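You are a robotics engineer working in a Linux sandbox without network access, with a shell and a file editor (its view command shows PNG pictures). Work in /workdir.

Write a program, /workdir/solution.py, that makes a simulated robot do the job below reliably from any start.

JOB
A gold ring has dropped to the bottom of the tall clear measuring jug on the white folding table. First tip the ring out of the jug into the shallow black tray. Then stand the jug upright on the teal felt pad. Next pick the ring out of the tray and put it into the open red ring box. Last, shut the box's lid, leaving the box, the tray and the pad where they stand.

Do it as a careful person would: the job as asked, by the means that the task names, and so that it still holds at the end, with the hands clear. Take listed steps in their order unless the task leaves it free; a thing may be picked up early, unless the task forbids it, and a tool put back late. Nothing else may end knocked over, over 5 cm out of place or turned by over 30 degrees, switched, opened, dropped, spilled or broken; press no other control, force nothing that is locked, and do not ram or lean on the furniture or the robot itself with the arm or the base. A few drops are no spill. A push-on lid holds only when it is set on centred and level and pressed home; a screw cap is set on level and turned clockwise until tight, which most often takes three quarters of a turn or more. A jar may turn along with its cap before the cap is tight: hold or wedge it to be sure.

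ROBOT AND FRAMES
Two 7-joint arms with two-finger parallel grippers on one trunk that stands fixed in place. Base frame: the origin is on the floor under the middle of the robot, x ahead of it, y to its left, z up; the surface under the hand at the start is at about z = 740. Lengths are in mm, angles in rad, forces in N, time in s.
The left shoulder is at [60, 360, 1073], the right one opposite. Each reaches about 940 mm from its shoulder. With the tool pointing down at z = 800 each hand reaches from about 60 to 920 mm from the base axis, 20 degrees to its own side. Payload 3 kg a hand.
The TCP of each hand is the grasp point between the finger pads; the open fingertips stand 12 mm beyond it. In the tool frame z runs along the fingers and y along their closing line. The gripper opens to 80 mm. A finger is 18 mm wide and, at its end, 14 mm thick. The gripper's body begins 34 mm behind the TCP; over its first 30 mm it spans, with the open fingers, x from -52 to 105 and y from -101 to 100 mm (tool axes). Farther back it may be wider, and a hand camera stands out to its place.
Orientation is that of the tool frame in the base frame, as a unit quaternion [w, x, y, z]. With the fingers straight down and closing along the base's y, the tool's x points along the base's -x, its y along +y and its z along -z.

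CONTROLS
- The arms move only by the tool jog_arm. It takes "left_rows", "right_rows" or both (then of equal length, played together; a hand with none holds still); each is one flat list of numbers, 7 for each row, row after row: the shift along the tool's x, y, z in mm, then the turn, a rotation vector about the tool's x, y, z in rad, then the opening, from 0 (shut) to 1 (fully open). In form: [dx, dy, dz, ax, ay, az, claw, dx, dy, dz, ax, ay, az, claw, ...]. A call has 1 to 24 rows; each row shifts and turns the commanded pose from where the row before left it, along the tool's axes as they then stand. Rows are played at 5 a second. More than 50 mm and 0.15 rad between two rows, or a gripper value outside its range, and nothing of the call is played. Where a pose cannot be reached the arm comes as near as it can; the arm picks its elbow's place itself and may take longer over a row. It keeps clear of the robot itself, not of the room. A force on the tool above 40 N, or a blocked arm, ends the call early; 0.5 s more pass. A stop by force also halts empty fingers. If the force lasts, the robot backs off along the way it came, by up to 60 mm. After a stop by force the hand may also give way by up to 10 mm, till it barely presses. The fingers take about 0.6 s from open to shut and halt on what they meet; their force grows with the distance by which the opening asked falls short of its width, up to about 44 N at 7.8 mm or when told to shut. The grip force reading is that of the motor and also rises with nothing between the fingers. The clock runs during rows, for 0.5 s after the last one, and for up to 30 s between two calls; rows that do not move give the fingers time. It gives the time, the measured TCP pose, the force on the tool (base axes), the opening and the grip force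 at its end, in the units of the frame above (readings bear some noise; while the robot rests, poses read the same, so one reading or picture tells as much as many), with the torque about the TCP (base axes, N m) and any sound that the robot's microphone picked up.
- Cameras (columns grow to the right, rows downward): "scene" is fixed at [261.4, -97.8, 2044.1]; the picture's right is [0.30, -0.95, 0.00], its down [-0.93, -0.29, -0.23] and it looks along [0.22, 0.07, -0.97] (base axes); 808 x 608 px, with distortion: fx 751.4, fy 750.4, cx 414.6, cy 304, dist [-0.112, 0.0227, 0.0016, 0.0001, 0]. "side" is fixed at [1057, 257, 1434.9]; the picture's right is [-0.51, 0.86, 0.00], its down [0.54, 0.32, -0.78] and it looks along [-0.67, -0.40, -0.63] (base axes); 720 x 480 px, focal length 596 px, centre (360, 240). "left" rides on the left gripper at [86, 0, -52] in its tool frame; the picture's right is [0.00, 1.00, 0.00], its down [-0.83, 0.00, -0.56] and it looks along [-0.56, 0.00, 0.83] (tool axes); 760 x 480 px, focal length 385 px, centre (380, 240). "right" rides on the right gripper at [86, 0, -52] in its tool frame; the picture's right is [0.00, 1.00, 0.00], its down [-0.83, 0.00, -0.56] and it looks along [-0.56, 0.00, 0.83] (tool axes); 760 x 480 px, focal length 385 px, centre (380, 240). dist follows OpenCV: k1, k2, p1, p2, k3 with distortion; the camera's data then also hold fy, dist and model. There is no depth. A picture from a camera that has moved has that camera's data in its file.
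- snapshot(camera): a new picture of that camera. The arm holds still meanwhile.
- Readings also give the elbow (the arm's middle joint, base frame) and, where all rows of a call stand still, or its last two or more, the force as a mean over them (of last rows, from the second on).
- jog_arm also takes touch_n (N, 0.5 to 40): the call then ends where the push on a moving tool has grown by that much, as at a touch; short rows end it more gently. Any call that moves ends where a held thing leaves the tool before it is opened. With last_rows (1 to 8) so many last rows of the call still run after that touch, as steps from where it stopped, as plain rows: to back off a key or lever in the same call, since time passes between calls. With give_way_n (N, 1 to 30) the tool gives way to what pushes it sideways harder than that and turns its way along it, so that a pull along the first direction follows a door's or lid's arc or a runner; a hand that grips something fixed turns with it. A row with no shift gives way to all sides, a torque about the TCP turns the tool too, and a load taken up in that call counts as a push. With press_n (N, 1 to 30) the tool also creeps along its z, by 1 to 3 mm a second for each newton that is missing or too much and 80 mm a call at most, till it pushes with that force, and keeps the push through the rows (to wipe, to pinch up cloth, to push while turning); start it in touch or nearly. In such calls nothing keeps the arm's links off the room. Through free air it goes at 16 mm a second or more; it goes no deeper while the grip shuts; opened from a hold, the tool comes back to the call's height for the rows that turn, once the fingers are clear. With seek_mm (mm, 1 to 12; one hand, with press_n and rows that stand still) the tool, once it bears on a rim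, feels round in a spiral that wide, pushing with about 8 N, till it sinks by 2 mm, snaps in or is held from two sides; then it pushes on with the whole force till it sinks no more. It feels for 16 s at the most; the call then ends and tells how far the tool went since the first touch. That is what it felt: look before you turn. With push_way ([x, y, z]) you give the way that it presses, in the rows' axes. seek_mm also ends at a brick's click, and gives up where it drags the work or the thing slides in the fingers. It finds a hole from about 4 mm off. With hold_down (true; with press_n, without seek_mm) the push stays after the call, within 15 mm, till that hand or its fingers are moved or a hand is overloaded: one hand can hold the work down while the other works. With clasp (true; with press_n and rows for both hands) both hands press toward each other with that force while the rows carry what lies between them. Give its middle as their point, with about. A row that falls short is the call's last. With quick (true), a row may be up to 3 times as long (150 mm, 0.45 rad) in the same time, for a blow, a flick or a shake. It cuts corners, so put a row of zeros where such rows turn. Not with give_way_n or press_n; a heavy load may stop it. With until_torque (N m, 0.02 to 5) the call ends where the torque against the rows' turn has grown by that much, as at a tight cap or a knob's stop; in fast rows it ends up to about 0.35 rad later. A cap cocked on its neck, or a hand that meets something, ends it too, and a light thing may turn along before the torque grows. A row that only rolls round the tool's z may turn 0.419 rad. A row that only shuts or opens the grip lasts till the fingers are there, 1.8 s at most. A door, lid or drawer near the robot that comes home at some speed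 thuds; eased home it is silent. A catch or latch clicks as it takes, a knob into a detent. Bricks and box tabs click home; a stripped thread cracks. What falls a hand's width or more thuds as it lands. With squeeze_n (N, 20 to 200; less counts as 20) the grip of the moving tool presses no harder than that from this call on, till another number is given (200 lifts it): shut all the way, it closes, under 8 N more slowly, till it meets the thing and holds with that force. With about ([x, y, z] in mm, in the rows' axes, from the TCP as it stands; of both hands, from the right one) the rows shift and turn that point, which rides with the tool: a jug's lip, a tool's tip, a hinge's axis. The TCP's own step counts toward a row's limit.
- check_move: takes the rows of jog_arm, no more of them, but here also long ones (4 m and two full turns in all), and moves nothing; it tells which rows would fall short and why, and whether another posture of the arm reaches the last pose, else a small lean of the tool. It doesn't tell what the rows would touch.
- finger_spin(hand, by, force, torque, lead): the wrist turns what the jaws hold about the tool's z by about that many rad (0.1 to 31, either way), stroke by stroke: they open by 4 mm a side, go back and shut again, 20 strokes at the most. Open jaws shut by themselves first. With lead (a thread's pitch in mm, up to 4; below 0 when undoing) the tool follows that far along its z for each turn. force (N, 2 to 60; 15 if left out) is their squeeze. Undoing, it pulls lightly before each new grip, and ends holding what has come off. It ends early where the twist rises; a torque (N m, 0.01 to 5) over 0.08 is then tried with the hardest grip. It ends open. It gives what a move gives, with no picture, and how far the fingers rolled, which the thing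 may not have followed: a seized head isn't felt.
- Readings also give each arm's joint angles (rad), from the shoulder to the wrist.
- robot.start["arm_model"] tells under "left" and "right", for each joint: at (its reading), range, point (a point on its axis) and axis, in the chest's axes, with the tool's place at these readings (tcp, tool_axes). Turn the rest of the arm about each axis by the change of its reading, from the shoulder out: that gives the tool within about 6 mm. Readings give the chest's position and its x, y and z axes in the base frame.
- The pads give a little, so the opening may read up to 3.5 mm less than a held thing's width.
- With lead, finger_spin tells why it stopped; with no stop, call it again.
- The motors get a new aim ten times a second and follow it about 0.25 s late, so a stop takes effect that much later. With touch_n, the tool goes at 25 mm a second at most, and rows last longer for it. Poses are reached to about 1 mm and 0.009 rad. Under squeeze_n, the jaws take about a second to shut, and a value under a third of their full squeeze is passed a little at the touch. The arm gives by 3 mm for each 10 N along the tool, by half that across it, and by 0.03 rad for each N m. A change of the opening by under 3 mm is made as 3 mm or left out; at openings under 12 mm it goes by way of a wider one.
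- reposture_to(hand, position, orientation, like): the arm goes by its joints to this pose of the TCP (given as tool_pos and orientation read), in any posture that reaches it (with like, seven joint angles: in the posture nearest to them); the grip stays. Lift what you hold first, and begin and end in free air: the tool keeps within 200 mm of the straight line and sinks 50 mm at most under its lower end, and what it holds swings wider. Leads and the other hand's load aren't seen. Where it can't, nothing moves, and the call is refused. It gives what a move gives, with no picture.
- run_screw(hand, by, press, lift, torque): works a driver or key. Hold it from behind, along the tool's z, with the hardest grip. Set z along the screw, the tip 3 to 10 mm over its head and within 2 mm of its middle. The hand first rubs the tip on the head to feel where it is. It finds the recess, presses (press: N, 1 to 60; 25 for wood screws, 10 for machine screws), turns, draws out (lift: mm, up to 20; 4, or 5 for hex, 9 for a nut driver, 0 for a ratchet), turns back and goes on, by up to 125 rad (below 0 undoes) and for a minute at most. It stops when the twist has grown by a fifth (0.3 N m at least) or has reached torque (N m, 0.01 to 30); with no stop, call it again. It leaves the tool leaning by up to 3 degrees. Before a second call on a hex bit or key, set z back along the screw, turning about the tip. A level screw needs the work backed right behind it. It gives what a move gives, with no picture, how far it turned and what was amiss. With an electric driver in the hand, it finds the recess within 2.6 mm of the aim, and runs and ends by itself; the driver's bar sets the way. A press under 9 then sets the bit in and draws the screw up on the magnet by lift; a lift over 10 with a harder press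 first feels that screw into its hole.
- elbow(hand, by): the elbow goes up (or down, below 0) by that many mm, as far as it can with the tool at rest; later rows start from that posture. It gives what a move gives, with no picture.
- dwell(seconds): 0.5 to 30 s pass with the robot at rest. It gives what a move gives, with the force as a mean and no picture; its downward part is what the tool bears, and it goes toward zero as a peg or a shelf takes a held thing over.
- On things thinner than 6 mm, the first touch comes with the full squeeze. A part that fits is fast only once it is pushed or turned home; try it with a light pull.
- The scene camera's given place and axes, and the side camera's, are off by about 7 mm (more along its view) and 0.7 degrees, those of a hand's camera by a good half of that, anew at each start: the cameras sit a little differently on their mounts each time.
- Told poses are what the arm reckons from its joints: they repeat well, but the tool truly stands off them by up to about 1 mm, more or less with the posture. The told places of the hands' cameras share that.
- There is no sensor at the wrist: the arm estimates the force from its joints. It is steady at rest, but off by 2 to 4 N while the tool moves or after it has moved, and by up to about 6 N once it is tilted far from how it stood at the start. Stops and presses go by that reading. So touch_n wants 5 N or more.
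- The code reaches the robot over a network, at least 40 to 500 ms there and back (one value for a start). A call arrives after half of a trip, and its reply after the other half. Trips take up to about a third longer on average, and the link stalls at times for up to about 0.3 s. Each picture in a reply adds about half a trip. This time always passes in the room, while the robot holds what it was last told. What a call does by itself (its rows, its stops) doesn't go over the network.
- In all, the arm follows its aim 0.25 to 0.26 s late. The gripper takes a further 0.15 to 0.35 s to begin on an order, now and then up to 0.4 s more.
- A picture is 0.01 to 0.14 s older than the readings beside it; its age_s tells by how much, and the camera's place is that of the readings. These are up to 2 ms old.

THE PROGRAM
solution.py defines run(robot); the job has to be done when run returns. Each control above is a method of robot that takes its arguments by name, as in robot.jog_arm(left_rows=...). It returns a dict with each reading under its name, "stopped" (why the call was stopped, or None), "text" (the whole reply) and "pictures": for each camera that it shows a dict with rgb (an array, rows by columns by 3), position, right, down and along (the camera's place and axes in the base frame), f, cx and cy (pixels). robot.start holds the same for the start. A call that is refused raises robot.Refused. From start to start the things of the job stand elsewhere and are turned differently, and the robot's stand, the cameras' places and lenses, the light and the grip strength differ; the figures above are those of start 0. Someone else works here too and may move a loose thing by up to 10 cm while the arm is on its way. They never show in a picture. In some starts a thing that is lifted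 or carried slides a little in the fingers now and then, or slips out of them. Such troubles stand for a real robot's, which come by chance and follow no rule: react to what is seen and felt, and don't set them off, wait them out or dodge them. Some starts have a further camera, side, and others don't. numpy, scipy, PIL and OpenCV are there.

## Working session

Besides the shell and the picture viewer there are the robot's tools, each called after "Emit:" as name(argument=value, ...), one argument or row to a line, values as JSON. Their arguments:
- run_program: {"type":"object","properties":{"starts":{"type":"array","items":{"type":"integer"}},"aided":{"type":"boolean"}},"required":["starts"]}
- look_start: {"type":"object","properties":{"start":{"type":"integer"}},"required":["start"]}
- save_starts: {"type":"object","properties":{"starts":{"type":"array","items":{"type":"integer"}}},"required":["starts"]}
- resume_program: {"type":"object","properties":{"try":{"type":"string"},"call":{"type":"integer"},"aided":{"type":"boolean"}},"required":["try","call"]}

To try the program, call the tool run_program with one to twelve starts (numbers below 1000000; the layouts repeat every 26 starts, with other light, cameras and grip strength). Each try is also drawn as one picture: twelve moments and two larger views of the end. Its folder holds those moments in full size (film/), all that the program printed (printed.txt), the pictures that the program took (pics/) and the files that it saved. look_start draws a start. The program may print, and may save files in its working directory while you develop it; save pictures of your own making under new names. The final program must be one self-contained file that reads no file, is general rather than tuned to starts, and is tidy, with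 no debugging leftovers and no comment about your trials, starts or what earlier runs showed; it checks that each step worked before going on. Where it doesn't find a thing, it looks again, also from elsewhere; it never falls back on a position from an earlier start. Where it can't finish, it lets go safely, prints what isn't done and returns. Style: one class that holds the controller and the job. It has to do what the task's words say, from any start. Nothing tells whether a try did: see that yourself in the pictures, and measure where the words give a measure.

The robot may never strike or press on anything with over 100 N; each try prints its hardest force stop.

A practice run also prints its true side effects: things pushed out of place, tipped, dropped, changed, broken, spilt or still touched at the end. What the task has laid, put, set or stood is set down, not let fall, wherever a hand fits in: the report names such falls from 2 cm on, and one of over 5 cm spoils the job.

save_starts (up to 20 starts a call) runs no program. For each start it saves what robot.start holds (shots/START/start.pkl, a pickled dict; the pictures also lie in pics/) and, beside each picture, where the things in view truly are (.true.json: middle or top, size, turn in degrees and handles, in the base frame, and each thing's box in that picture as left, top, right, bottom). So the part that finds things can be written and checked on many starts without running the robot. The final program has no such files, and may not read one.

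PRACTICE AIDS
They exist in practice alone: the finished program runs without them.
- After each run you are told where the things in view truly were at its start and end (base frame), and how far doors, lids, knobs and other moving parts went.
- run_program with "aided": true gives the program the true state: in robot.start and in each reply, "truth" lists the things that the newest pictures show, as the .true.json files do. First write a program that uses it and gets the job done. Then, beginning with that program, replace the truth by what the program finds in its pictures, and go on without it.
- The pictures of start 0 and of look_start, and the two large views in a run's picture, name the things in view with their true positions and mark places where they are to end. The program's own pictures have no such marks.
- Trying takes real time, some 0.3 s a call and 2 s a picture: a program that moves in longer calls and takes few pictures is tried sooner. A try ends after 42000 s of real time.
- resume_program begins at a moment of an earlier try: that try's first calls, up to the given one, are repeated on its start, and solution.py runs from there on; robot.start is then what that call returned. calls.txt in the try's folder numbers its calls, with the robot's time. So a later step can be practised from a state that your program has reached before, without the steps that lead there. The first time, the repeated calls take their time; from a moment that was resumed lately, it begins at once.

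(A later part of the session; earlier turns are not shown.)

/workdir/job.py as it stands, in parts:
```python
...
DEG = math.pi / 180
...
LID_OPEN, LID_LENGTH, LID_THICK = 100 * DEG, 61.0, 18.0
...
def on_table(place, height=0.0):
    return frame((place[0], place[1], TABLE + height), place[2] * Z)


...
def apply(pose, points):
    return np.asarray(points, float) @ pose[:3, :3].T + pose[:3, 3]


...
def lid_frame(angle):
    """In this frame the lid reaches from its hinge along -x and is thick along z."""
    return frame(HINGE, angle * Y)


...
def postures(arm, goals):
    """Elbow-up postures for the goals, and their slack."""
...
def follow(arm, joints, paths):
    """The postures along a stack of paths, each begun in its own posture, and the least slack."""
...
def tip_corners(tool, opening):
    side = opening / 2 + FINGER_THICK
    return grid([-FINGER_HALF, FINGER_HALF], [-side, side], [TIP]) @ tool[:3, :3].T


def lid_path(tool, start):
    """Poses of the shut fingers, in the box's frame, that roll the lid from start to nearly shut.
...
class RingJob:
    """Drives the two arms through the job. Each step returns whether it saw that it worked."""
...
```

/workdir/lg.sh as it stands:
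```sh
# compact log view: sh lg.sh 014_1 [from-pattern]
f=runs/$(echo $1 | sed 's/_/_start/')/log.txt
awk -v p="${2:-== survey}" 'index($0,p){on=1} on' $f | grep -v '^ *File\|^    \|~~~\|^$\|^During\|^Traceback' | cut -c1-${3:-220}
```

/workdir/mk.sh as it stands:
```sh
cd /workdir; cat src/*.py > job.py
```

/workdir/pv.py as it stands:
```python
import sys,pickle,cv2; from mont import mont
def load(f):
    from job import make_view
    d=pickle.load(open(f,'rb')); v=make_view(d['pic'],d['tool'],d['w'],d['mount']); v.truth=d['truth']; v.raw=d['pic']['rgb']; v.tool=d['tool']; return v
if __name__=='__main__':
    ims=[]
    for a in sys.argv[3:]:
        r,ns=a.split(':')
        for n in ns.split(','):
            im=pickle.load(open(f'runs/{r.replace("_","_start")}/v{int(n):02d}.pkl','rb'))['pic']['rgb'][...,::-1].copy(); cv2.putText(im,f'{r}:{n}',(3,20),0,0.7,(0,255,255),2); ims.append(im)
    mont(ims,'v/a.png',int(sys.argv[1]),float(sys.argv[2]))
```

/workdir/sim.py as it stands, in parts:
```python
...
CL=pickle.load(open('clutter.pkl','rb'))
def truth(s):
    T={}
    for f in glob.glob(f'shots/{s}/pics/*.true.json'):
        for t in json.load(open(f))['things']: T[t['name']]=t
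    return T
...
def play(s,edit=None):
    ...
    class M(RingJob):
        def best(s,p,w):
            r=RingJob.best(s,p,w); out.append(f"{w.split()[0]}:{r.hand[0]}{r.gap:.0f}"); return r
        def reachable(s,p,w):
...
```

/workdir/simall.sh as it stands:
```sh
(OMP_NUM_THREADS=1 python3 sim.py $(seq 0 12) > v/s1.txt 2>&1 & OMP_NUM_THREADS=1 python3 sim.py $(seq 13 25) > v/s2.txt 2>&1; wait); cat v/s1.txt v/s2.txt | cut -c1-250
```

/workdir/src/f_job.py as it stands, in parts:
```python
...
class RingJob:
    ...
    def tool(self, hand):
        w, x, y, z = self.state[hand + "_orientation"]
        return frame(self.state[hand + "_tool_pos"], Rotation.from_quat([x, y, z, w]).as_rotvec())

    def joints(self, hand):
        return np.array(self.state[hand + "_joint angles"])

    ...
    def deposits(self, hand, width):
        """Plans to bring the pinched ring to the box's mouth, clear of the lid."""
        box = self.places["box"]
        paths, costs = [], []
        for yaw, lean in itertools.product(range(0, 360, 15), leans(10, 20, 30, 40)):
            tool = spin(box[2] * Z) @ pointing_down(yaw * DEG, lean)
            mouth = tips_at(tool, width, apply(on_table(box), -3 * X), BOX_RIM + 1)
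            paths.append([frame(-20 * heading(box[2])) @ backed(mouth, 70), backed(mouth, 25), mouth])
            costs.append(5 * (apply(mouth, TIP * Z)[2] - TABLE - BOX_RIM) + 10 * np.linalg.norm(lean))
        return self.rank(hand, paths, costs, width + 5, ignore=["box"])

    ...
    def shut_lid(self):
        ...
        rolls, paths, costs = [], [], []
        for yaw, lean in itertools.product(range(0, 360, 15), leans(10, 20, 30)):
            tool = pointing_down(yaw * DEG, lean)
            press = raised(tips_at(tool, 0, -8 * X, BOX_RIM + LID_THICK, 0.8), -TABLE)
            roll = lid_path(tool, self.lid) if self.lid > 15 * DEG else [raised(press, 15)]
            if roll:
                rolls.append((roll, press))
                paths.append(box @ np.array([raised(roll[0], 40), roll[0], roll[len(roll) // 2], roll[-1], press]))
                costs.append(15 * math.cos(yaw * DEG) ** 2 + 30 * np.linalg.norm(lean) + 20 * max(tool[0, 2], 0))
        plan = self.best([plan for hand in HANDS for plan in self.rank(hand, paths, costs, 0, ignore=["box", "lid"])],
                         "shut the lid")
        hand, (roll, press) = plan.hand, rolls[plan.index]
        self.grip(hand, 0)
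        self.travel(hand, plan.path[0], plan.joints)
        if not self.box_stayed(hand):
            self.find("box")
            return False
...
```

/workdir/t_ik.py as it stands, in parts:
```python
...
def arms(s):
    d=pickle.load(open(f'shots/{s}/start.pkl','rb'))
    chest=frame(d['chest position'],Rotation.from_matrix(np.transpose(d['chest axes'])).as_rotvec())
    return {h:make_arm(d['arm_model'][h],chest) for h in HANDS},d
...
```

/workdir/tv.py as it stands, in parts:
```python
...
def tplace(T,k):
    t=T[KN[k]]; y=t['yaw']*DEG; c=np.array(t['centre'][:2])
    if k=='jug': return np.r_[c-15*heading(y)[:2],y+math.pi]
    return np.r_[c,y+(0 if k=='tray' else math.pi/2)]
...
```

Emit:
run_program(
  starts=[40,41,43,44,45,8],
  aided=true,
)

```text
start 40: the program ran to its end; ended at 214 s after 111 calls; force stops 0; side effects: none; picture: runs/016_start40/film.png
truly, at the start (base frame, mm): measuring jug middle [630.0, 115.0, 800.0], turned -90.0 degrees; parts tray middle [559.0, -199.0, 752.0], turned 145.0 degrees; felt sleeve middle [495.0, 100.0, 743.0], turned -90.0 degrees; ring middle [627.0, 130.0, 748.0], turned -90.0 degrees; ring box middle [815.0, 30.0, 754.0], turned 6.0 degrees; ring box lid middle [810.0, 75.0, 798.0], turned to 100.0 degrees (shut 0.0, open 100.0); suede bag middle [906.0, -141.0, 879.0], turned -150.0 degrees; round bag middle [880.0, -286.0, 829.0], turned -80.0 degrees; polishing cloth middle [755.0, -413.0, 741.0], its own corners [[683.0, -213.0, 741.0], [700.0, -610.0, 742.0], [818.0, -611.0, 741.0], [801.0, -214.0, 741.0]], 100% lying open
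truly, at the end (base frame, mm): measuring jug middle [501.0, 94.0, 806.0], turned -45.0 degrees; parts tray middle [559.0, -199.0, 752.0], turned 145.0 degrees; felt sleeve middle [495.0, 100.0, 743.0], turned -90.0 degrees; ring middle [816.0, 34.0, 756.0], turned -39.0 degrees; ring box middle [814.0, 25.0, 754.0], turned 5.0 degrees; ring box lid middle [814.0, 25.0, 777.0], turned to -0.0 degrees (shut 0.0, open 100.0)
truly, parts that move: ring box lid turns from 0 (shut) to 100 (open) degrees: 100 at the start, -0 to 100 on the way, -0 at the end; powder compact lid turns from 0 (shut) to 115 (open) degrees: -0 at the start, -0 to -0 on the way, -0 at the end

start 41: the program ran to its end; ended at 202 s after 104 calls; force stops 0; side effects: none; picture: runs/016_start41/film.png
truly, at the start (base frame, mm): measuring jug middle [630.0, 165.0, 800.0], turned -90.0 degrees; parts tray middle [510.0, -150.0, 752.0], turned -114.0 degrees; felt sleeve middle [495.0, 150.0, 743.0], turned -90.0 degrees; ring middle [627.0, 180.0, 748.0], turned -90.0 degrees; ring box middle [790.0, 104.0, 754.0], turned 166.0 degrees; ring box lid middle [779.0, 60.0, 798.0], turned to 100.0 degrees (shut 0.0, open 100.0)
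truly, at the end (base frame, mm): measuring jug middle [490.0, 138.0, 806.0], turned -105.0 degrees; parts tray middle [510.0, -150.0, 752.0], turned -114.0 degrees; felt sleeve middle [495.0, 150.0, 743.0], turned -90.0 degrees; ring middle [787.0, 103.0, 755.0], turned 45.0 degrees; ring box middle [790.0, 101.0, 754.0], turned 166.0 degrees; ring box lid middle [790.0, 101.0, 777.0], turned to -0.0 degrees (shut 0.0, open 100.0)
truly, parts that move: ring box lid turns from 0 (shut) to 100 (open) degrees: 100 at the start, -0 to 100 on the way, -0 at the end; powder compact lid turns from 0 (shut) to 115 (open) degrees: -0 at the start, -0 to -0 on the way, -0 at the end

start 43: the program ran to its end; ended at 291 s after 140 calls; force stops 0; side effects: none; picture: runs/016_start43/film.png
truly, at the start (base frame, mm): measuring jug middle [630.0, 65.0, 800.0], turned -90.0 degrees; parts tray middle [556.0, -303.0, 752.0], turned -89.0 degrees; felt sleeve middle [495.0, 50.0, 743.0], turned -90.0 degrees; ring middle [627.0, 80.0, 748.0], turned -90.0 degrees; ring box middle [716.0, -160.0, 754.0], turned 3.0 degrees; ring box lid middle [713.0, -115.0, 798.0], turned to 100.0 degrees (shut 0.0, open 100.0); open wax tin middle [820.0, 115.0, 747.0], turned -90.0 degrees
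truly, at the end (base frame, mm): measuring jug middle [491.0, 61.0, 806.0], turned 90.0 degrees; parts tray middle [556.0, -303.0, 752.0], turned -89.0 degrees; felt sleeve middle [487.0, 51.0, 743.0], turned -90.0 degrees; ring middle [717.0, -159.0, 755.0], turned -159.0 degrees; ring box middle [716.0, -156.0, 754.0], turned 3.0 degrees; ring box lid middle [716.0, -156.0, 777.0], turned to -0.0 degrees (shut 0.0, open 100.0)
truly, parts that move: ring box lid turns from 0 (shut) to 100 (open) degrees: 100 at the start, -0 to 100 on the way, -0 at the end; powder compact lid turns from 0 (shut) to 115 (open) degrees: -0 at the start, -0 to -0 on the way, -0 at the end

start 44: the program ran to its end; ended at 252 s after 115 calls; force stops 0; side effects: none; picture: runs/016_start44/film.png
truly, at the start (base frame, mm): measuring jug middle [630.0, 165.0, 800.0], turned -90.0 degrees; parts tray middle [531.0, -112.0, 752.0], turned 22.0 degrees; felt sleeve middle [495.0, 150.0, 743.0], turned -90.0 degrees; ring middle [627.0, 180.0, 748.0], turned -90.0 degrees; ring box middle [699.0, -43.0, 754.0], turned -94.0 degrees; ring box lid middle [744.0, -46.0, 798.0], turned to 100.0 degrees (shut 0.0, open 100.0)
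truly, at the end (base frame, mm): measuring jug middle [490.0, 145.0, 806.0], turned -119.0 degrees; parts tray middle [531.0, -112.0, 752.0], turned 22.0 degrees; felt sleeve middle [495.0, 150.0, 743.0], turned -90.0 degrees; ring middle [703.0, -46.0, 755.0], turned -126.0 degrees; ring box middle [703.0, -45.0, 754.0], turned -94.0 degrees; ring box lid middle [702.0, -45.0, 777.0], turned to -0.0 degrees (shut 0.0, open 100.0)
truly, parts that move: ring box lid turns from 0 (shut) to 100 (open) degrees: 100 at the start, -0 to 100 on the way, -0 at the end; powder compact lid turns from 0 (shut) to 115 (open) degrees: -0 at the start, -0 to -0 on the way, -0 at the end

start 45: the program ran to its end; ended at 217 s after 108 calls; force stops 0; side effects: none; picture: runs/016_start45/film.png
truly, at the start (base frame, mm): measuring jug middle [580.0, 165.0, 800.0], turned -90.0 degrees; parts tray middle [531.0, -278.0, 752.0], turned 84.0 degrees; felt sleeve middle [445.0, 150.0, 743.0], turned -90.0 degrees; ring middle [577.0, 180.0, 748.0], turned -90.0 degrees; ring box middle [510.0, -35.0, 754.0], turned 146.0 degrees; ring box lid middle [485.0, -73.0, 798.0], turned to 100.0 degrees (shut 0.0, open 100.0); open wax tin middle [770.0, 215.0, 747.0], turned -90.0 degrees; round bag middle [830.0, -236.0, 829.0], turned -80.0 degrees; wax sponge middle [870.0, 225.0, 753.0]; polishing cloth middle [705.0, -363.0, 741.0], its own corners [[633.0, -163.0, 741.0], [650.0, -560.0, 742.0], [768.0, -561.0, 741.0], [751.0, -164.0, 741.0]], 100% lying open; foundation bottle cap middle [850.0, 55.0, 828.0], turned -90.0 degrees; suede bag middle [856.0, -91.0, 879.0], turned -150.0 degrees; foundation bottle middle [850.0, 55.0, 787.0], turned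 -90.0 degrees
truly, at the end (base frame, mm): measuring jug middle [451.0, 137.0, 806.0], turned -60.0 degrees; parts tray middle [531.0, -278.0, 752.0], turned 84.0 degrees; felt sleeve middle [444.0, 151.0, 743.0], turned -90.0 degrees; ring middle [511.0, -28.0, 755.0], turned 110.0 degrees; ring box middle [505.0, -36.0, 754.0], turned 139.0 degrees; ring box lid middle [505.0, -36.0, 777.0], turned to -0.0 degrees (shut 0.0, open 100.0)
truly, parts that move: ring box lid turns from 0 (shut) to 100 (open) degrees: 100 at the start, -0 to 100 on the way, -0 at the end; powder compact lid turns from 0 (shut) to 115 (open) degrees: -0 at the start, -0 to -0 on the way, -0 at the end

start 8: the program ran to its end; ended at 268 s after 135 calls; force stops 0; side effects: none; picture: runs/016_start8/film.png
truly, at the start (base frame, mm): measuring jug middle [630.0, 115.0, 800.0], turned -90.0 degrees; parts tray middle [546.0, -197.0, 752.0], turned 168.0 degrees; felt sleeve middle [495.0, 100.0, 743.0], turned -90.0 degrees; ring middle [627.0, 130.0, 748.0], turned -90.0 degrees; ring box middle [823.0, 42.0, 754.0], turned -118.0 degrees; ring box lid middle [863.0, 21.0, 798.0], turned to 100.0 degrees (shut 0.0, open 100.0); open wax tin middle [820.0, 165.0, 747.0], turned -90.0 degrees; suede bag middle [906.0, -141.0, 879.0], turned -150.0 degrees; round bag middle [880.0, -286.0, 829.0], turned -80.0 degrees; polishing cloth middle [755.0, -413.0, 741.0], its own corners [[683.0, -213.0, 741.0], [700.0, -610.0, 742.0], [818.0, -611.0, 741.0], [801.0, -214.0, 741.0]], 100% lying open
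truly, at the end (base frame, mm): measuring jug middle [508.0, 91.0, 806.0], turned -30.0 degrees; parts tray middle [546.0, -197.0, 752.0], turned 168.0 degrees; felt sleeve middle [495.0, 100.0, 743.0], turned -90.0 degrees; ring middle [822.0, 42.0, 756.0], turned -116.0 degrees; ring box middle [823.0, 42.0, 754.0], turned -118.0 degrees; ring box lid middle [863.0, 21.0, 798.0], turned to 99.4 degrees (shut 0.0, open 100.0); foundation bottle cap middle [900.0, 5.0, 828.0], turned -90.0 degrees; open wax tin middle [820.0, 165.0, 747.0], turned -90.0 degrees; foundation bottle middle [900.0, 5.0, 787.0], turned -90.0 degrees; wax sponge middle [920.0, 175.0, 753.0]; suede bag middle [906.0, -141.0, 879.0], turned -150.0 degrees; perfume bottle cap middle [1020.0, -12.0, 827.0], turned -80.0 degrees; perfume bottle middle [1020.0, -12.0, 785.0], turned -80.0 degrees; powder compact lid middle [1039.0, 80.0, 755.0], turned to -0.0 degrees (shut 0.0, open 115.0); powder compact middle [1040.0, 80.0, 745.0], turned -70.0 degrees; cream pot cap middle [1080.0, -75.0, 782.0], turned -90.0 degrees
truly, parts that move: ring box lid turns from 0 (shut) to 100 (open) degrees: 100 at the start, 99.4 to 100 on the way, 99.4 at the end; powder compact lid turns from 0 (shut) to 115 (open) degrees: -0 at the start, -0 to -0 on the way, -0 at the end
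Not done: shut the lid
```

```bash
cd /workdir && sh lg.sh 016_8 "== stand_jug" 200 | grep -v 'lid [0-9][0-9] v\| rep \|^[0-9]* [0-9]*s jog . \[[^]]*\] w [0-9.]* Fz [-0-9.]*$'; echo; sh lg.sh 016_43 "== take_jug" 200 | sed '/== stand_jug True/q' | grep -v '^[0-9]* [0-9]*s ... . \[[^]]*\] w [0-9.]* Fz [-0-9.]*$'
```

```text
   == stand_jug True t=138 cpu=17
   v17 tray 0.72 err [3.6, 1.8, -0.8]
   v17 rings [(0.86, 'F', [3.9, 3.6, 0.0])]
   plan pick up the ring: left #110 gap 22 score 107 q [0.5, 0.9, 0.5, 1.6, -0.5, 0.8, 1.6]
   v18 rings [(0.88, 'F', [-1.1, 2.1, 0.0])]
82 159s jog l [496.2, -178.9, 757.9] w 25.8 Fz -0.9 ring[496, -179, 748, -5, 2]
83 161s jog l [495.6, -179.0, 813.5] w 25.8 Fz -1.2 ring[496, -180, 804, -5, 2]
   == take_ring True t=161 cpu=19
   plan bring the ring to the box: left #15 gap 21 score 41 q [0.1, 0.9, 0.3, 1.5, -0.4, 0.5, 0.1]
   lid 100 v19 box 0.69 err [-0.2, -0.2, -0.2]
87 168s jog l [809.5, 48.8, 807.7] w 22.4 Fz -0.5 ring[813, 47, 798, -115, 20]
88 170s jog l [816.6, 44.9, 782.7] w 22.4 Fz 3.9 ring[820, 43, 773, -115, 20]
89 172s jog l [816.5, 45.0, 782.7] w 27.4 Fz -0.7 ring[822, 42, 756, -116, 0]
   v20 box 0.82 err [-0.2, -0.4, 0.0]
   v20 rings [(0.96, 'F', [2.1, -1.1, 0.0])]
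   == box_ring True t=179 cpu=20
   plan shut the lid: left #298 gap 36 score 37 q [0.1, 1.1, 0.4, 1.0, -0.5, 0.6, -3.3]
   lid 100 v21 box 0.77 err [0.6, -0.4, 0.5]
   lid 0 v22 box 0.71 err [-1.2, 1.4, 0.0]
   lid 100 v22 box 0.82 err [-0.6, 0.4, 0.0]
   == shut_lid False t=209 cpu=23
   plan shut the lid: left #298 gap 37 score 38 q [0.1, 1.1, 0.4, 1.0, -0.5, 0.6, -3.3]
   lid 100 v23 box 0.77 err [0.2, -0.6, 0.8]
   lid 0 v24 box 0.74 err [-1.2, 0.8, -0.2]
   lid 100 v24 box 0.82 err [-0.2, 0.2, 0.3]
   == shut_lid False t=238 cpu=26
   plan shut the lid: left #298 gap 36 score 37 q [0.1, 1.1, 0.4, 1.0, -0.5, 0.6, -3.3]
   lid 100 v25 box 0.76 err [0.2, -0.2, 0.8]
   lid 0 v26 box 0.74 err [-1.2, 1.2, -0.2]
   lid 100 v26 box 0.82 err [-0.2, 0.2, 0.3]
   == shut_lid False t=267 cpu=29

   == take_jug True t=70 cpu=14
   plan tip the jug over the tray: right #13 gap 31 score 58
40 73s jog r [631.7, -22.5, 970.5] w 0.0 Fz 0.2 jug[626, 29, 800, -72, 1] pad[487, 51, 743, -90, 0] ring[598, 57, 756, 25, 144] STOP stopped in row 7 (right hand): the held thing left the tool; the co
   == empty_jug False t=73 cpu=14
41 74s jog r [631.8, -22.6, 970.5] w 66.3 Fz 0.1 jug[626, 27, 800, -69, 0] ring[592, 46, 747, 24, 175]
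   plan take the jug: right #34 gap 41 score 59 q [0.1, 0.5, 0.3, 2.0, 1.0, 0.7, 1.1]
   v12 jug 0.59 err [3.0, 1.2, -0.1]
   == take_jug False t=92 cpu=16
   == empty_jug False t=92 cpu=16
   plan take the jug: right #34 gap 30 score 49 q [0.2, 0.6, 0.2, 1.7, 0.5, 1.0, 1.2]
   v13 jug 0.54 err [1.0, -1.4, 2.1]
56 110s jog r [659.1, -45.9, 845.4] w 21.9 Fz 1.1 jug[627, 28, 800, -67, 0]
   == take_jug True t=110 cpu=18
   plan tip the jug over the tray: right #34 gap 30 score 55
58 116s jog r [616.3, -118.5, 938.2] w 21.9 Fz -1.6 jug[567, -121, 860, 18, 34] ring[571, -134, 791, 117, 150]
59 119s jog r [594.2, -155.8, 962.7] w 21.9 Fz 0.2 jug[588, -176, 872, 74, 48] ring[596, -173, 798, 123, 135]
   v14 tray 0.79 err [2.8, -1.8, 0.0]
66 138s jog r [567.3, -257.2, 932.1] w 21.9 Fz -1.5 jug[579, -213, 851, -112, 91] ring[600, -166, 799, -171, 75]
67 142s jog r [544.0, -344.1, 899.1] w 21.9 Fz -2.7 jug[564, -264, 856, -105, 123] ring[591, -295, 753, 49, 90]
68 146s jog r [594.4, -153.9, 962.5] w 21.9 Fz -0.7 jug[588, -175, 872, 75, 47]
70 154s jog l [322.8, -137.5, 971.9] w 80.1 Fz 2.1 SHORT
   v15 tray 0.79 err [4.2, -3.4, -0.4]
   v15 rings [(0.9, 'U', [2.0, -5.6, 2.6])]
   == empty_jug True t=161 cpu=19
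   plan bring the jug to the pad: right #36 gap 50 score 70
76 165s jog r [493.3, 142.3, 895.9] w 21.9 Fz 1.2 jug[493, 64, 846, 90, 3]
   v16 pad 0.67 err [3.8, 0.6, 0.2]
83 180s jog r [491.6, 142.4, 871.8] w 21.9 Fz 1.7 jug[491, 64, 822, 90, 3]
84 183s jog r [492.1, 143.1, 851.8] w 21.9 Fz 2.4 jug[492, 62, 806, 90, 0] STOP stopped in row 8 (right hand): the force on the tool changed by as much as was asked; the 
85 184s jog r [491.5, 142.5, 851.4] w 21.9 Fz 1.8 STOP stopped in row 3 (right hand): the force on the tool changed by as much as was asked; the 
   v17 jug 0.62 err [0.4, 0.2, -2.1]
   v17 pad 0.67 err [2.2, -0.6, 0.2]
   == stand_jug True t=191 cpu=21
```

```bash
cd /workdir && for s in 40 41 43 44 45; do echo == $s; sh lg.sh 016_$s "plan bring the ring" 170 | grep -v 'lid [1-9][0-9] v\|^[0-9]* [0-9]*s ... . \[[^]]*\] w [0-9.]* Fz [-0-9.]*$\| rep ' | sed 's/STOP.*asked;/STOP/'; done
```

```text
== 40
   plan bring the ring to the box: right #509 gap 7 score -24 q [0.4, 1.0, 0.1, 1.2, 0.2, 0.7, 1.0]
83 156s jog r [505.5, -230.2, 918.5] w 25.2 Fz -2.0 ring[507, -229, 907, 24, 0]
85 160s jog r [802.6, -15.3, 856.3] w 25.2 Fz -0.1 ring[807, -14, 846, -40, 20]
   lid 100 v19 box 0.79 err [0.0, -1.0, -0.2]
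88 163s jog r [807.5, 15.9, 813.1] w 25.2 Fz 0.9 ring[812, 18, 801, -39, 19]
89 165s jog r [813.0, 22.9, 789.1] w 25.2 Fz -0.1 ring[818, 25, 777, -39, 19]
90 166s jog r [812.9, 23.1, 789.6] w 30.1 Fz 0.9 ring[819, 25, 756, -38, 0]
   v20 box 0.83 err [-0.4, 0.2, 0.1]
   v20 rings [(0.96, 'F', [0.4, 3.0, 0.0])]
   == box_ring True t=176 cpu=21
   plan shut the lid: left #120 gap 28 score 52 q [0.0, 0.8, 0.4, 1.5, -0.2, 0.3, -3.2]
   lid 100 v21 box 0.74 err [0.0, -0.8, 0.1]
102 196s jog l [812.5, -1.3, 813.8] w 0.0 Fz 1.3 ring[816, 31, 756, -39, 0] box[814, 23, 754, 5, 0] lid[814, 25, 784, 13, 0]
104 201s jog l [811.8, 11.6, 801.2] w 0.0 Fz 2.5 ring[816, 34, 756, -39, 0] box[814, 25, 754, 5, 0] lid[814, 25, 777, 0, 0] STOP stopped in row 16 (left hand): the force 
105 203s jog l [811.6, 11.7, 801.0] w 0.0 Fz 2.0 STOP the c
   lid 0 v22 box 0.84 err [-1.4, 1.0, 0.1]
   lid 100 v22 box 0.32 err [0.0, -0.2, 1.1]
   == shut_lid True t=209 cpu=24
== 41
   plan bring the ring to the box: left #81 gap 15 score 16 q [-0.1, 1.1, 0.5, 1.1, -0.1, 1.1, -1.1]
78 152s jog l [518.8, -122.5, 859.5] w 19.8 Fz -2.4 ring[517, -121, 848, 46, 173]
80 155s jog l [800.6, 154.1, 853.2] w 19.8 Fz 1.6 ring[798, 151, 841, 46, 168]
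   lid 100 v18 box 0.67 err [-0.4, 1.2, 0.3]
83 159s jog l [793.5, 120.5, 809.6] w 19.8 Fz -0.1 ring[791, 118, 798, 46, 168]
84 161s jog l [791.4, 111.5, 787.2] w 19.8 Fz -0.8 ring[788, 109, 776, 46, 168]
85 162s jog l [791.2, 111.3, 786.9] w 24.7 Fz -1.0 ring[787, 106, 755, 44, 175]
   v19 box 0.79 err [0.0, 0.2, -0.5]
   v19 rings [(0.95, 'F', [2.8, -1.5, 1.0])]
   == box_ring True t=168 cpu=21
   plan shut the lid: left #125 gap 40 score 78 q [0.2, 1.0, 0.3, 1.0, -0.3, 1.2, 0.0]
   lid 100 v20 box 0.78 err [-0.4, -0.2, 0.3]
95 184s jog l [797.1, 136.7, 809.5] w 0.0 Fz -0.3 ring[786, 103, 755, 45, 175] box[789, 101, 754, 166, 0] lid[788, 99, 783, 11, 0]
97 189s jog l [792.2, 110.4, 798.3] w 0.0 Fz -0.7 lid[790, 101, 777, 0, 0] STOP the 
98 190s jog l [792.0, 110.7, 798.3] w 0.0 Fz 0.5 STOP the c
   lid 0 v21 box 0.84 err [-0.0, -0.6, 0.3]
   lid 100 v21 box 0.32 err [0.8, -0.0, 1.8]
   == shut_lid True t=198 cpu=25
== 43
   plan bring the ring to the box: right #327 gap 12 score 9 q [-0.7, 0.9, 0.8, 2.1, -0.9, -0.0, -3.4]
114 232s jog r [595.7, -308.4, 920.2] w 26.7 Fz 0.0 ring[599, -308, 908, -26, 175]
116 239s jog r [681.0, -224.9, 837.3] w 26.7 Fz -0.4 ring[684, -222, 826, -165, 142]
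   lid 100 v22 box 0.79 err [0.6, -0.6, 0.3]
119 242s jog r [700.6, -181.2, 802.6] w 26.7 Fz 0.9 ring[703, -178, 791, -165, 142]
120 244s jog r [712.2, -169.7, 785.0] w 26.7 Fz 0.9 ring[715, -167, 774, -165, 142]
121 246s jog r [712.1, -169.8, 784.9] w 31.5 Fz 0.7 ring[718, -163, 755, -159, 175]
   v23 box 0.84 err [1.6, 0.0, 0.8]
   v23 rings [(0.95, 'F', [0.4, 2.8, 1.0])]
   == box_ring True t=252 cpu=28
   plan shut the lid: right #438 gap 34 score 67 q [0.5, 0.6, -0.1, 1.9, -0.2, 0.4, 0.7]
   lid 100 v24 box 0.75 err [-0.6, 0.0, 0.8]
131 272s jog r [719.0, -193.6, 810.6] w 0.0 Fz 2.2 ring[718, -160, 755, -159, 175] box[716, -157, 754, 4, 0] lid[716, -155, 783, 10, 0]
133 277s jog r [720.5, -158.8, 801.9] w 0.0 Fz 3.0 lid[716, -156, 777, 0, 0] STOP t
134 279s jog r [720.3, -159.0, 801.8] w 0.0 Fz 3.0 STOP the 
   lid 0 v25 box 0.82 err [0.2, 2.4, 0.3]
   lid 100 v25 box 0.37 err [0.4, 2.0, -1.5]
   == shut_lid True t=286 cpu=33
== 44
   plan bring the ring to the box: left #419 gap 31 score 42 q [0.4, 0.7, 0.2, 1.8, -1.1, 0.4, -1.7]
   lid 100 v19 box 0.80 err [-0.4, 0.0, -0.3]
94 204s jog l [677.6, -41.5, 805.3] w 19.5 Fz 0.7 ring[685, -44, 796, -121, 145]
95 206s jog l [689.9, -41.7, 784.6] w 19.5 Fz 0.5 ring[697, -44, 776, -121, 145]
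96 208s jog l [689.7, -41.8, 784.3] w 24.4 Fz -0.4 ring[699, -44, 755, -126, 175]
   v20 box 0.80 err [-0.8, 0.2, 0.2]
   v20 rings [(0.93, 'F', [-3.0, 2.5, 1.0])]
   == box_ring True t=214 cpu=25
   plan shut the lid: left #532 gap 30 score 57 q [0.3, 1.0, 0.4, 1.1, -0.5, 1.0, -0.1]
   lid 100 v21 box 0.79 err [0.0, 0.2, 0.2]
106 232s jog l [664.6, -39.0, 808.8] w 0.0 Fz -0.6 ring[701, -45, 755, -126, 175] box[701, -44, 754, -94, 0] lid[703, -44, 784, 12, 0]
108 238s jog l [702.2, -40.4, 800.2] w 0.0 Fz 4.1 ring[703, -45, 755, -126, 175] box[703, -44, 754, -94, 0] lid[702, -44, 777, 0, 0] STOP stopped in row 15 (left hand): t
109 240s jog l [702.2, -40.6, 800.1] w 0.0 Fz 4.8 STOP the c
   lid 0 v22 box 0.81 err [0.2, 0.4, -0.3]
   lid 100 v22 box 0.35 err [0.4, 1.2, 0.4]
   == shut_lid True t=248 cpu=30
== 45
   plan bring the ring to the box: right #396 gap 9 score 43 q [0.6, 0.4, 0.0, 2.1, 0.0, 0.6, -0.3]
81 165s jog r [510.3, -274.6, 859.6] w 20.1 Fz 0.1 ring[502, -276, 850, -114, 176]
83 170s jog r [523.4, -18.6, 851.0] w 20.1 Fz 0.1 ring[526, -12, 841, 117, 176]
   lid 100 v18 box 0.73 err [0.0, -0.4, -1.5]
86 173s jog r [507.6, -31.5, 805.9] w 20.1 Fz 1.3 ring[511, -25, 796, 111, 175]
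87 176s jog r [508.2, -30.9, 780.7] w 20.1 Fz 1.5 ring[511, -24, 771, 111, 176]
88 177s jog r [508.2, -31.0, 780.9] w 25.1 Fz 1.5 ring[512, -25, 755, 111, 175]
   v19 box 0.81 err [2.2, -0.8, -1.2]
   v19 rings [(0.97, 'F', [5.0, 0.5, 1.0])]
   == box_ring True t=184 cpu=21
   plan shut the lid: right #450 gap 50 score 79 q [0.6, 0.2, 0.0, 2.4, 0.0, 0.6, -1.8]
   lid 100 v20 box 0.77 err [1.8, -0.8, -1.9]
99 200s jog r [530.8, -7.7, 810.3] w 0.0 Fz 1.7 ring[511, -28, 755, 111, 175] box[505, -36, 754, 140, 0] lid[504, -38, 783, 11, 0]
101 205s jog r [513.6, -27.8, 799.0] w 0.0 Fz 1.7 lid[505, -36, 777, 0, 0] STOP the
102 206s jog r [513.7, -27.7, 799.0] w 0.0 Fz 2.2 STOP the 
   lid 0 v21 box 0.85 err [2.0, -0.4, -0.4]
   lid 100 v21 box 0.33 err [3.0, -1.0, 0.1]
   == shut_lid True t=213 cpu=25
```

```bash
cd /workdir && sh lg.sh 016_8 "== box_ring" 200 | sed '/== shut_lid/q' | grep -v 'lid [0-9]* v22'; sh lg.sh 016_43 "== take_jug" 400 | sed -n 3p;  sh lg.sh 016_43 "== stand_jug" 200 | sed '/== take_ring/q' | grep -v '^[0-9]* [0-9]*s rep'; python3 pv.py 3 0.6 016_8:21,22 016_43:12
```

```text
   == box_ring True t=179 cpu=20
   plan shut the lid: left #298 gap 36 score 37 q [0.1, 1.1, 0.4, 1.0, -0.5, 0.6, -3.3]
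94 183s jog l [752.3, 1.3, 988.7] w 0.0 Fz -1.9
95 186s rep l [864.0, 26.8, 884.0] w 0.0 Fz -0.5
   lid 100 v21 box 0.77 err [0.6, -0.4, 0.5]
98 189s jog l [864.1, 26.6, 854.8] w 0.0 Fz -1.5
99 195s jog l [789.0, 66.4, 800.8] w 0.0 Fz -1.2
100 197s jog l [822.6, 51.5, 816.6] w 0.0 Fz -2.5
101 201s jog l [823.2, 51.1, 789.4] w 0.0 Fz -0.1
102 202s jog l [823.2, 52.1, 790.7] w 0.0 Fz -0.3
103 204s jog l [822.5, 52.0, 872.6] w 0.0 Fz -1.1
104 205s jog l [822.5, 51.6, 872.8] w 80.0 Fz -0.9
105 208s rep l [757.6, 80.1, 947.9] w 80.0 Fz -1.0
   == shut_lid False t=209 cpu=23
40 73s jog r [631.7, -22.5, 970.5] w 0.0 Fz 0.2 jug[626, 29, 800, -72, 1] pad[487, 51, 743, -90, 0] ring[598, 57, 756, 25, 144] STOP stopped in row 7 (right hand): the held thing left the tool; the commanded pose is now the
   == stand_jug True t=191 cpu=21
   v18 tray 0.79 err [0.2, 0.2, -0.3]
   v18 rings [(0.97, 'U', [-2.5, -3.0, 2.6])]
   plan lay the ring flat: right #54 gap 12 score 24 q [0.1, 0.4, -0.0, 2.3, -0.0, 0.4, -2.4]
95 197s jog r [605.4, -226.9, 1028.7] w 0.0 Fz 2.1
   v19 rings [(0.87, 'U', [-1.1, -2.4, 2.6])]
99 204s jog r [571.6, -284.4, 784.7] w 0.0 Fz 1.1
100 205s jog r [572.4, -284.8, 769.9] w 0.0 Fz 2.6
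101 207s jog r [593.9, -299.8, 770.2] w 0.0 Fz 1.5 ring[599, -305, 747, -24, 175]
102 209s jog r [593.4, -300.8, 819.7] w 0.0 Fz -0.1
   v20 tray 0.79 err [1.2, 0.6, -0.3]
   v20 rings [(0.9, 'F', [0.5, -4.6, 1.0])]
   plan pick up the ring: right #135 gap 17 score 70 q [0.1, 0.4, 0.0, 2.2, -0.0, 0.5, 0.1]
106 217s jog r [510.7, -223.8, 1028.5] w 42.0 Fz 2.1
   v21 rings [(0.92, 'F', [-1.5, -3.6, 1.0])]
110 223s jog r [596.0, -308.9, 783.1] w 42.0 Fz 3.3
111 225s jog r [594.9, -308.0, 758.3] w 42.0 Fz 1.4
112 227s jog r [595.0, -308.1, 758.5] w 26.7 Fz 1.6 ring[599, -307, 747, -26, 175]
113 228s jog r [595.6, -309.0, 813.7] w 26.7 Fz -0.7 ring[599, -308, 802, -26, 175]
   == take_ring True t=228 cpu=25
```

View /workdir/v/a.png

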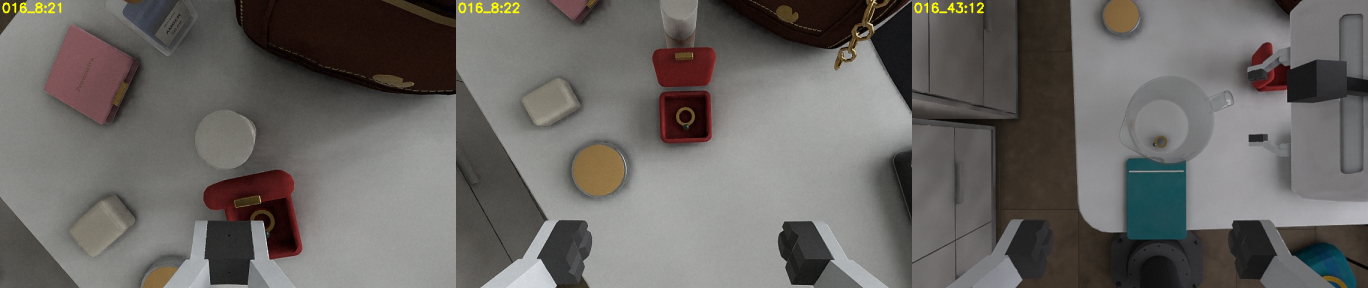

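```bash
cd /workdir
python3 - <<'E'
import sys; sys.path.insert(0,'/workdir')
import pv,tv
from job import *
np.set_printoptions(precision=2,suppress=True,linewidth=150)
for r,n in(('8',21),('40',21),('41',20),('43',24),('44',21),('45',20)):
    v=pv.load(f'runs/016_start{r}/v{n}.pkl'); B=on_table(tv.tplace(v.truth,'box')); t=np.linalg.inv(B)@v.tool
    print(r,'pos',t[:3,3],'x',t[:3,0],'y',t[:3,1],'z',t[:3,2])
    R=t.copy(); R[:3,3]=0; p=lid_path(R,LID_OPEN); print('   roll0',p[0][:3,3],'tips',(tip_corners(R,0)+p[0][:3,3]).round(1).tolist())
print(apply(lid_frame(LID_OPEN),[(-66.7,0,2),(-66.7,0,6.7),(-61,0,0),(-61,0,18)]))
E
```

```text
8 pos [ 43.3    5.47 144.3 ] x [ 0.83 -0.26  0.48] y [-0.23 -0.97 -0.13] z [ 0.5  -0.   -0.87]
   roll0 [ 43.22   5.61 104.44] tips [[44.9, 21.4, 91.5], [38.6, -5.6, 87.9], [59.9, 16.8, 100.2], [53.6, -10.3, 96.6]]
40 pos [ 58.78   5.38 142.2 ] x [-0.41 -0.77  0.49] y [-0.84  0.53  0.13] z [-0.36 -0.36 -0.86]
   roll0 [ 58.26   4.49 102.13] tips [[69.4, -0.2, 85.6], [45.9, 14.5, 89.2], [62.1, -14.1, 94.3], [38.6, 0.6, 98.0]]
41 pos [ 54.47  -0.23 143.3 ] x [-0.27 -0.96  0.  ] y [-0.96  0.27  0.  ] z [-0. -0. -1.]
   roll0 [ 54.48   0.02 103.34] tips [[70.4, 4.9, 91.3], [43.4, 12.4, 91.3], [65.5, -12.4, 91.3], [38.6, -4.9, 91.4]]
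43 pos [ 54.72  -2.87 146.4 ] x [ 0.24  0.91 -0.33] y [ 0.97 -0.23  0.09] z [ 0.   -0.34 -0.94]
   roll0 [ 54.27  -1.63 106.54] tips [[38.6, -10.7, 97.0], [65.7, -17.1, 99.4], [42.9, 5.7, 91.1], [70.1, -0.7, 93.5]]
44 pos [ 51.76   2.32 145.  ] x [-0.7   0.71 -0.12] y [0.7  0.71 0.12] z [ 0.17 -0.   -0.98]
   roll0 [ 52.48   1.79 104.93] tips [[51.1, -14.5, 92.5], [70.6, 5.3, 95.9], [38.6, -1.8, 90.3], [58.0, 18.0, 93.7]]
45 pos [ 51.63   1.16 143.4 ] x [0.02 1.   0.  ] y [ 1.   -0.02  0.  ] z [ 0.  0. -1.]
   roll0 [ 52.72   0.   103.34] tips [[38.6, -8.7, 91.3], [66.5, -9.3, 91.3], [38.9, 9.3, 91.3], [66.9, 8.7, 91.3]]
[[44.55  0.   93.34]
 [49.18  0.   92.52]
 [41.59  0.   88.07]
 [59.32  0.   84.95]]
```

```bash
cd /workdir && python3 - <<'E'
p='src/f_job.py'; s=open(p).read()
s=s.replace("costs.append(15 * math.cos(yaw * DEG) ** 2 + 30 * np.linalg.norm(lean) + 20 * max(tool[0, 2], 0))",
 "costs.append(15 * math.cos(yaw * DEG) ** 2 + 30 * np.linalg.norm(lean) + 600 * max(tool[0, 2], 0) ** 2)")
s=s.replace("costs.append(5 * (apply(mouth","costs.append(3 * (apply(mouth")
open(p,'w').write(s)
p='sim.py'; s=open(p).read()
s=s.replace("""out.append(f"{w.split()[0]}:{r.hand[0]}{r.gap:.0f}"); return r""","""out.append(f"{w.split()[0]}:{r.hand[0]}{r.gap:.0f}"+(' z%s q4 %.2f'%((np.linalg.inv(on_table(W['box']))@r.path[0])[:2,2].round(2),r.joints[3]) if 'lid' in w else '')); return r""")
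open(p,'w').write(s)
E
sh mk.sh; sh simall.sh | sed 's/ take.*pick:/ /'
```

```text
0 r27 bring:r31 shut:r23 z[-0.  -0.5] q4 1.31 15s
1 r27 bring:r9 shut:r50 z[0.   0.17] q4 1.55 12s
2 r27 bring:r13 shut:r32 z[-0.   -0.17] q4 1.72 14s
3 l28 bring:l21 shut:r35 z[0. 0.] q4 1.42 14s
4 r27 bring:r31 shut:r34 z[0.24 0.24] q4 0.98 10s
5 r27 bring:r31 shut:r8 z[ 0.   -0.17] q4 1.74 14s
6 l26 bring:l21 shut:l31 z[0.   0.34] q4 1.11 11s
7 r27 bring:r31 shut:r21 z[0.   0.34] q4 1.66 14s
8 l28 bring:l17 shut:r15 z[0.35 0.35] q4 0.76 10s
9 r27 bring:r12 shut:r29 z[-0.  0.] q4 1.86 13s
10 l28 bring:l10 shut:l34 z[-0.12  0.12] q4 1.61 13s
11 r27 bring:r7 shut:r18 z[-0.5 -0. ] q4 1.94 14s
12 l28 bring:l26 shut:r43 z[0. 0.] q4 1.41 11s
13 r27 bring:r31 shut:l37 z[-0.  -0.5] q4 0.86 10s
14 r27 bring:r6 shut:l25 z[-0.35 -0.35] q4 1.53 11s
15 l28 bring:l13 shut:l43 z[0. 0.] q4 1.01 11s
16 take:r39 tip:42 bring:45 RuntimeError('there is no clear way to pick up the ring') 6s
17 r27 bring:r17 shut:r27 z[-0. -0.] q4 1.58 14s
18 r27 bring:r31 shut:r15 z[ 0. -0.] q4 1.19 15s
19 r27 bring:r12 shut:r30 z[-0. -0.] q4 2.39 11s
20 l11 short[ 583. -302.  761.] short[ 583. -302.  761.] short[ 583. -302.  816.] bring:l10 shut:l32 z[-0.24  0.24] q4 1.34 9s
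21 r27 bring:r17 shut:l33 z[-0.   -0.17] q4 1.23 11s
22 r27 bring:r31 shut:l18 z[0. 0.] q4 1.21 16s
23 l28 bring:l31 shut:l44 z[-0.   -0.34] q4 0.97 9s
24 l28 bring:l26 shut:r50 z[0. 0.] q4 1.66 15s
25 l28 bring:l31 shut:l18 z[ 0.   -0.34] q4 1.00 15s
```

```bash
cd /workdir && cat > dbg.py <<'E'
import sys,sim,job
from job import *
s=int(sys.argv[1]); key=sys.argv[2]
orank=RingJob.rank
def rank(self,hand,paths,costs,opening,*a,**k):
    r=orank(self,hand,paths,costs,opening,*a,**k); who=sys._getframe(1).f_code.co_name
    if who==key:
        paths=np.array(paths); q,f=postures(self.arms[hand],paths[:,0]); tr,sl=follow(self.arms[hand],q,paths); ok=np.minimum(sl,f)>0.02
        print(who,hand,'n',len(paths),'reach',ok.sum(),'clear',len(r))
        B=np.linalg.inv(on_table(self.places['box']))
        for p in r[:int(sys.argv[3])]: print('   ',(B@p.path[-1])[:3,2].round(2),(B@p.path[-1])[:3,0].round(2),'gap %.0f score %.0f'%(p.gap,p.score),p.joints.round(2))
    return r
RingJob.rank=rank
sim.play(s)
E
python3 dbg.py 8 shut_lid 6; python3 dbg.py 16 picks 1; python3 dbg.py 16 deposits 3; python3 dbg.py 20 picks 2; python3 dbg.py 20 deposits 2
```

```text
shut_lid right n 600 reach 5 clear 5
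    [ 0.35  0.35 -0.87] [-0.84  0.52 -0.13] gap 15 score -61 [ 0.47  1.23 -0.04  0.76 -0.07  0.64  1.52]
    [ 0.35  0.35 -0.87] [-0.92  0.31 -0.25] gap 16 score -64 [ 0.47  1.23 -0.04  0.76 -0.07  0.64  1.26]
    [ 0.35  0.35 -0.87] [-0.18 -0.88 -0.43] gap 2 score -83 [ 0.47  1.23 -0.04  0.76 -0.07  0.64 -0.31]
    [ 0.35  0.35 -0.87] [0.41 0.77 0.48] gap 0 score -91 [ 0.46  1.22 -0.03  0.78 -0.09  0.63 -3.19]
    [ 0.35  0.35 -0.87] [-0.41 -0.77 -0.48] gap 0 score -91 [ 0.46  1.22 -0.04  0.78 -0.07  0.63 -0.05]
shut_lid left n 600 reach 21 clear 21
    [ 0.5   0.   -0.87] [ 0. -1. -0.] gap 16 score -107 [ 0.45  1.1  -0.09  1.    0.22  0.53  1.35]
    [ 0.5  -0.   -0.87] [ 0.  1. -0.] gap 16 score -107 [ 0.45  1.1  -0.09  1.    0.22  0.53 -1.79]
    [ 0.5  -0.   -0.87] [0.22 0.97 0.13] gap 15 score -111 [ 0.41  1.11 -0.03  0.99  0.13  0.53 -2.01]
    [ 0.5   0.   -0.87] [-0.22 -0.97 -0.13] gap 15 score -111 [ 0.41  1.1  -0.03  0.99  0.13  0.53  1.13]
    [ 0.5   0.   -0.87] [ 0.22 -0.97  0.13] gap 15 score -111 [ 0.49  1.11 -0.16  0.98  0.31  0.54  1.58]
    [ 0.5  -0.   -0.87] [0.43 0.87 0.25] gap 16 score -112 [ 0.37  1.11  0.04  0.98  0.04  0.53 -2.23]
8 take:r39 tip:48 bring:45 pick:l28 bring:l17 shut:r15 z[0.35 0.35] q4 0.76 10s
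picks right n 180 reach 148 clear 120
    [ 0.  0. -1.] [-0.47 -0.88 -0.  ] gap 27 score 67 [ 0.76  0.14  0.06  2.77 -0.04  0.23 -3.34]
picks right n 180 reach 148 clear 126
    [ 0.  0. -1.] [-0.47 -0.88 -0.  ] gap 27 score 47 [ 0.76  0.14  0.06  2.77 -0.04  0.23 -3.34]
picks left n 180 reach 145 clear 115
    [ 0.  0. -1.] [-0.85 -0.53 -0.  ] gap 27 score 71 [ 0.37  0.46  0.61  2.33 -0.57  0.49 -1.18]
picks left n 180 reach 145 clear 120
    [ 0.  0. -1.] [-0.85 -0.53 -0.  ] gap 27 score 51 [ 0.37  0.46  0.61  2.33 -0.57  0.49 -1.18]
16 take:r39 tip:42 bring:45 RuntimeError('there is no clear way to pick up the ring') 7s
deposits right n 792 reach 391 clear 0
deposits left n 792 reach 499 clear 0
16 take:r39 tip:42 bring:45 RuntimeError('there is no clear way to pick up the ring') 7s
picks right n 180 reach 172 clear 142
    [ 0.  0. -1.] [-0.12 -0.99 -0.  ] gap 27 score 71 [0.11 0.4  0.   2.29 0.   0.45 1.02]
    [-0.  0. -1.] [ 0.05 -1.   -0.  ] gap 27 score 71 [0.11 0.4  0.   2.29 0.   0.45 0.84]
picks right n 180 reach 172 clear 142
    [ 0.  0. -1.] [-0.6 -0.8 -0. ] gap 27 score 51 [0.11 0.4  0.   2.29 0.   0.45 1.54]
    [-0. -0. -1.] [ 0.6  0.8 -0. ] gap 27 score 51 [ 0.11  0.4   0.    2.29  0.    0.45 -1.6 ]
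picks left n 180 reach 7 clear 3
    [-0.18  0.43 -0.88] [-0.34  0.81  0.47] gap 11 score 6 [-1.87 -1.24  2.56  1.05  0.39  0.56 -2.65]
    [-0.11  0.46 -0.88] [-0.2   0.86  0.47] gap 11 score 3 [-1.91 -1.2   2.64  1.09  0.43  0.49 -2.9 ]
picks left n 180 reach 7 clear 3
    [-0.18  0.43 -0.88] [-0.34  0.81  0.47] gap 11 score -14 [-1.87 -1.24  2.56  1.05  0.39  0.56 -2.65]
    [-0.11  0.46 -0.88] [-0.2   0.86  0.47] gap 11 score -17 [-1.91 -1.2   2.64  1.09  0.43  0.49 -2.9 ]
20 take:r35 tip:48 bring:50 pick:l11 short[ 583. -302.  761.] short[ 583. -302.  761.] short[ 583. -302.  816.] bring:l10 shut:l32 z[-0.24  0.24] q4 1.34 9s
deposits right n 792 reach 94 clear 0
deposits left n 792 reach 274 clear 44
    [-0.    0.17 -0.98] [ 1. -0. -0.] gap 10 score 29 [0.33 1.05 0.01 1.03 0.08 0.91 1.08]
    [ 0.35  0.35 -0.87] [0.77 0.41 0.48] gap 17 score 23 [ 0.22  1.12 -0.01  0.93  0.61  1.05  1.23]
deposits left n 792 reach 274 clear 41
    [-0.    0.17 -0.98] [ 1. -0. -0.] gap 10 score 29 [0.33 1.05 0.01 1.03 0.08 0.91 1.08]
    [ 0.35  0.35 -0.87] [0.77 0.41 0.48] gap 17 score 23 [ 0.22  1.12 -0.01  0.93  0.61  1.05  1.23]
20 take:r35 tip:48 bring:50 pick:l11 short[ 583. -302.  761.] short[ 583. -302.  761.] short[ 583. -302.  816.] bring:l10 shut:l32 z[-0.24  0.24] q4 1.34 9s
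```

```bash
cd /workdir && python3 - <<'E'
import pickle,numpy as np
np.set_printoptions(precision=2,suppress=True,linewidth=150)
st=pickle.load(open('/workdir/shots/8/start.pkl','rb'))
for h in('left','right'):
    m=st['arm_model'][h]; print(h,np.array(m['at']),'\n',np.array(m['axis']).T,'\n tool z',np.array(m['tool_axes'])[2], np.array(m['range']).T)
import sim,tv
for s in(16,20,14): 
    T=sim.truth(s); print(s,{k:tv.tplace(T,k).round(2) for k in tv.KN})
c=sim.CL[0]+(430,115,0); m=np.hypot(c[:,0]-703,c[:,1]-79)<130; print(c[m].astype(int).tolist())
E
```

```text
left [ 0.09 -0.09  0.07  2.24  0.01  0.99  0.16] 
 [[ 0.    0.09  0.09  0.16 -0.83  0.16 -0.  ]
 [ 0.    1.   -0.01  0.99  0.13  0.99 -0.  ]
 [-1.    0.   -1.    0.01  0.55  0.    1.  ]] 
 tool z [ 0.  0. -1.] [[-2.86 -1.73 -2.86  0.1  -2.86 -0.58 -3.65]
 [ 2.86  1.73  2.86  3.04  2.86  3.12  2.08]]
right [ 0.25 -0.06  0.09  2.13  0.01  1.07  0.33] 
 [[ 0.   -0.24 -0.06 -0.33  0.83 -0.33  0.  ]
 [ 0.    0.97 -0.01  0.94  0.29  0.95  0.  ]
 [ 1.    0.    1.   -0.01 -0.48 -0.   -1.  ]] 
 tool z [ 0.  0. -1.] [[-2.86 -1.73 -2.86  0.1  -2.86 -0.58 -3.65]
 [ 2.86  1.73  2.86  3.04  2.86  3.12  2.08]]
16 {'jug': array([430.  , 130.  ,   1.57]), 'pad': array([286.  , 127.  ,   1.78]), 'tray': array([314.  , -87.  ,   2.79]), 'box': array([703.  ,  79.  ,   3.11])}
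20 {'jug': array([680.  , 130.  ,   1.57]), 'pad': array([545., 100.,   0.]), 'tray': array([ 580.  , -311.  ,    1.54]), 'box': array([814.  ,  55.  ,   3.93])}
14 {'jug': array([630.  , 130.  ,   1.57]), 'pad': array([495., 100.,   0.]), 'tray': array([ 559.  , -199.  ,    2.53]), 'box': array([815.  ,  30.  ,   1.68])}
[[648, 132, 780], [648, 132, 792], [660, 132, 780], [660, 132, 816], [660, 132, 828], [672, 132, 816], [672, 132, 828], [684, -12, 804], [684, -12, 816], [684, 0, 804], [684, 0, 816], [684, 0, 828], [684, 12, 804], [684, 12, 816], [684, 12, 828], [696, -12, 804], [696, -12, 816], [696, -12, 852], [696, 0, 804], [696, 0, 816], [696, 0, 828], [696, 0, 840], [696, 12, 804], [696, 12, 816], [696, 12, 828], [696, 12, 840], [696, 12, 852], [696, 24, 840], [708, -24, 816], [708, -24, 828], [708, -12, 816], [708, -12, 828], [708, -12, 840], [708, -12, 852], [708, 0, 816], [708, 0, 840], [708, 0, 852], [708, 12, 840], [708, 12, 852], [720, -24, 828], [720, -24, 840], [720, -12, 828], [720, -12, 840], [720, -12, 852], [720, 0, 840], [720, 0, 852], [720, 12, 840], [720, 12, 852], [720, 24, 840], [732, 12, 852], [744, 132, 792], [744, 144, 792], [756, 132, 792], [756, 144, 792], [756, 168, 792], [792, -12, 816], [804, 0, 792], [804, 0, 804], [804, 12, 792]]
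```

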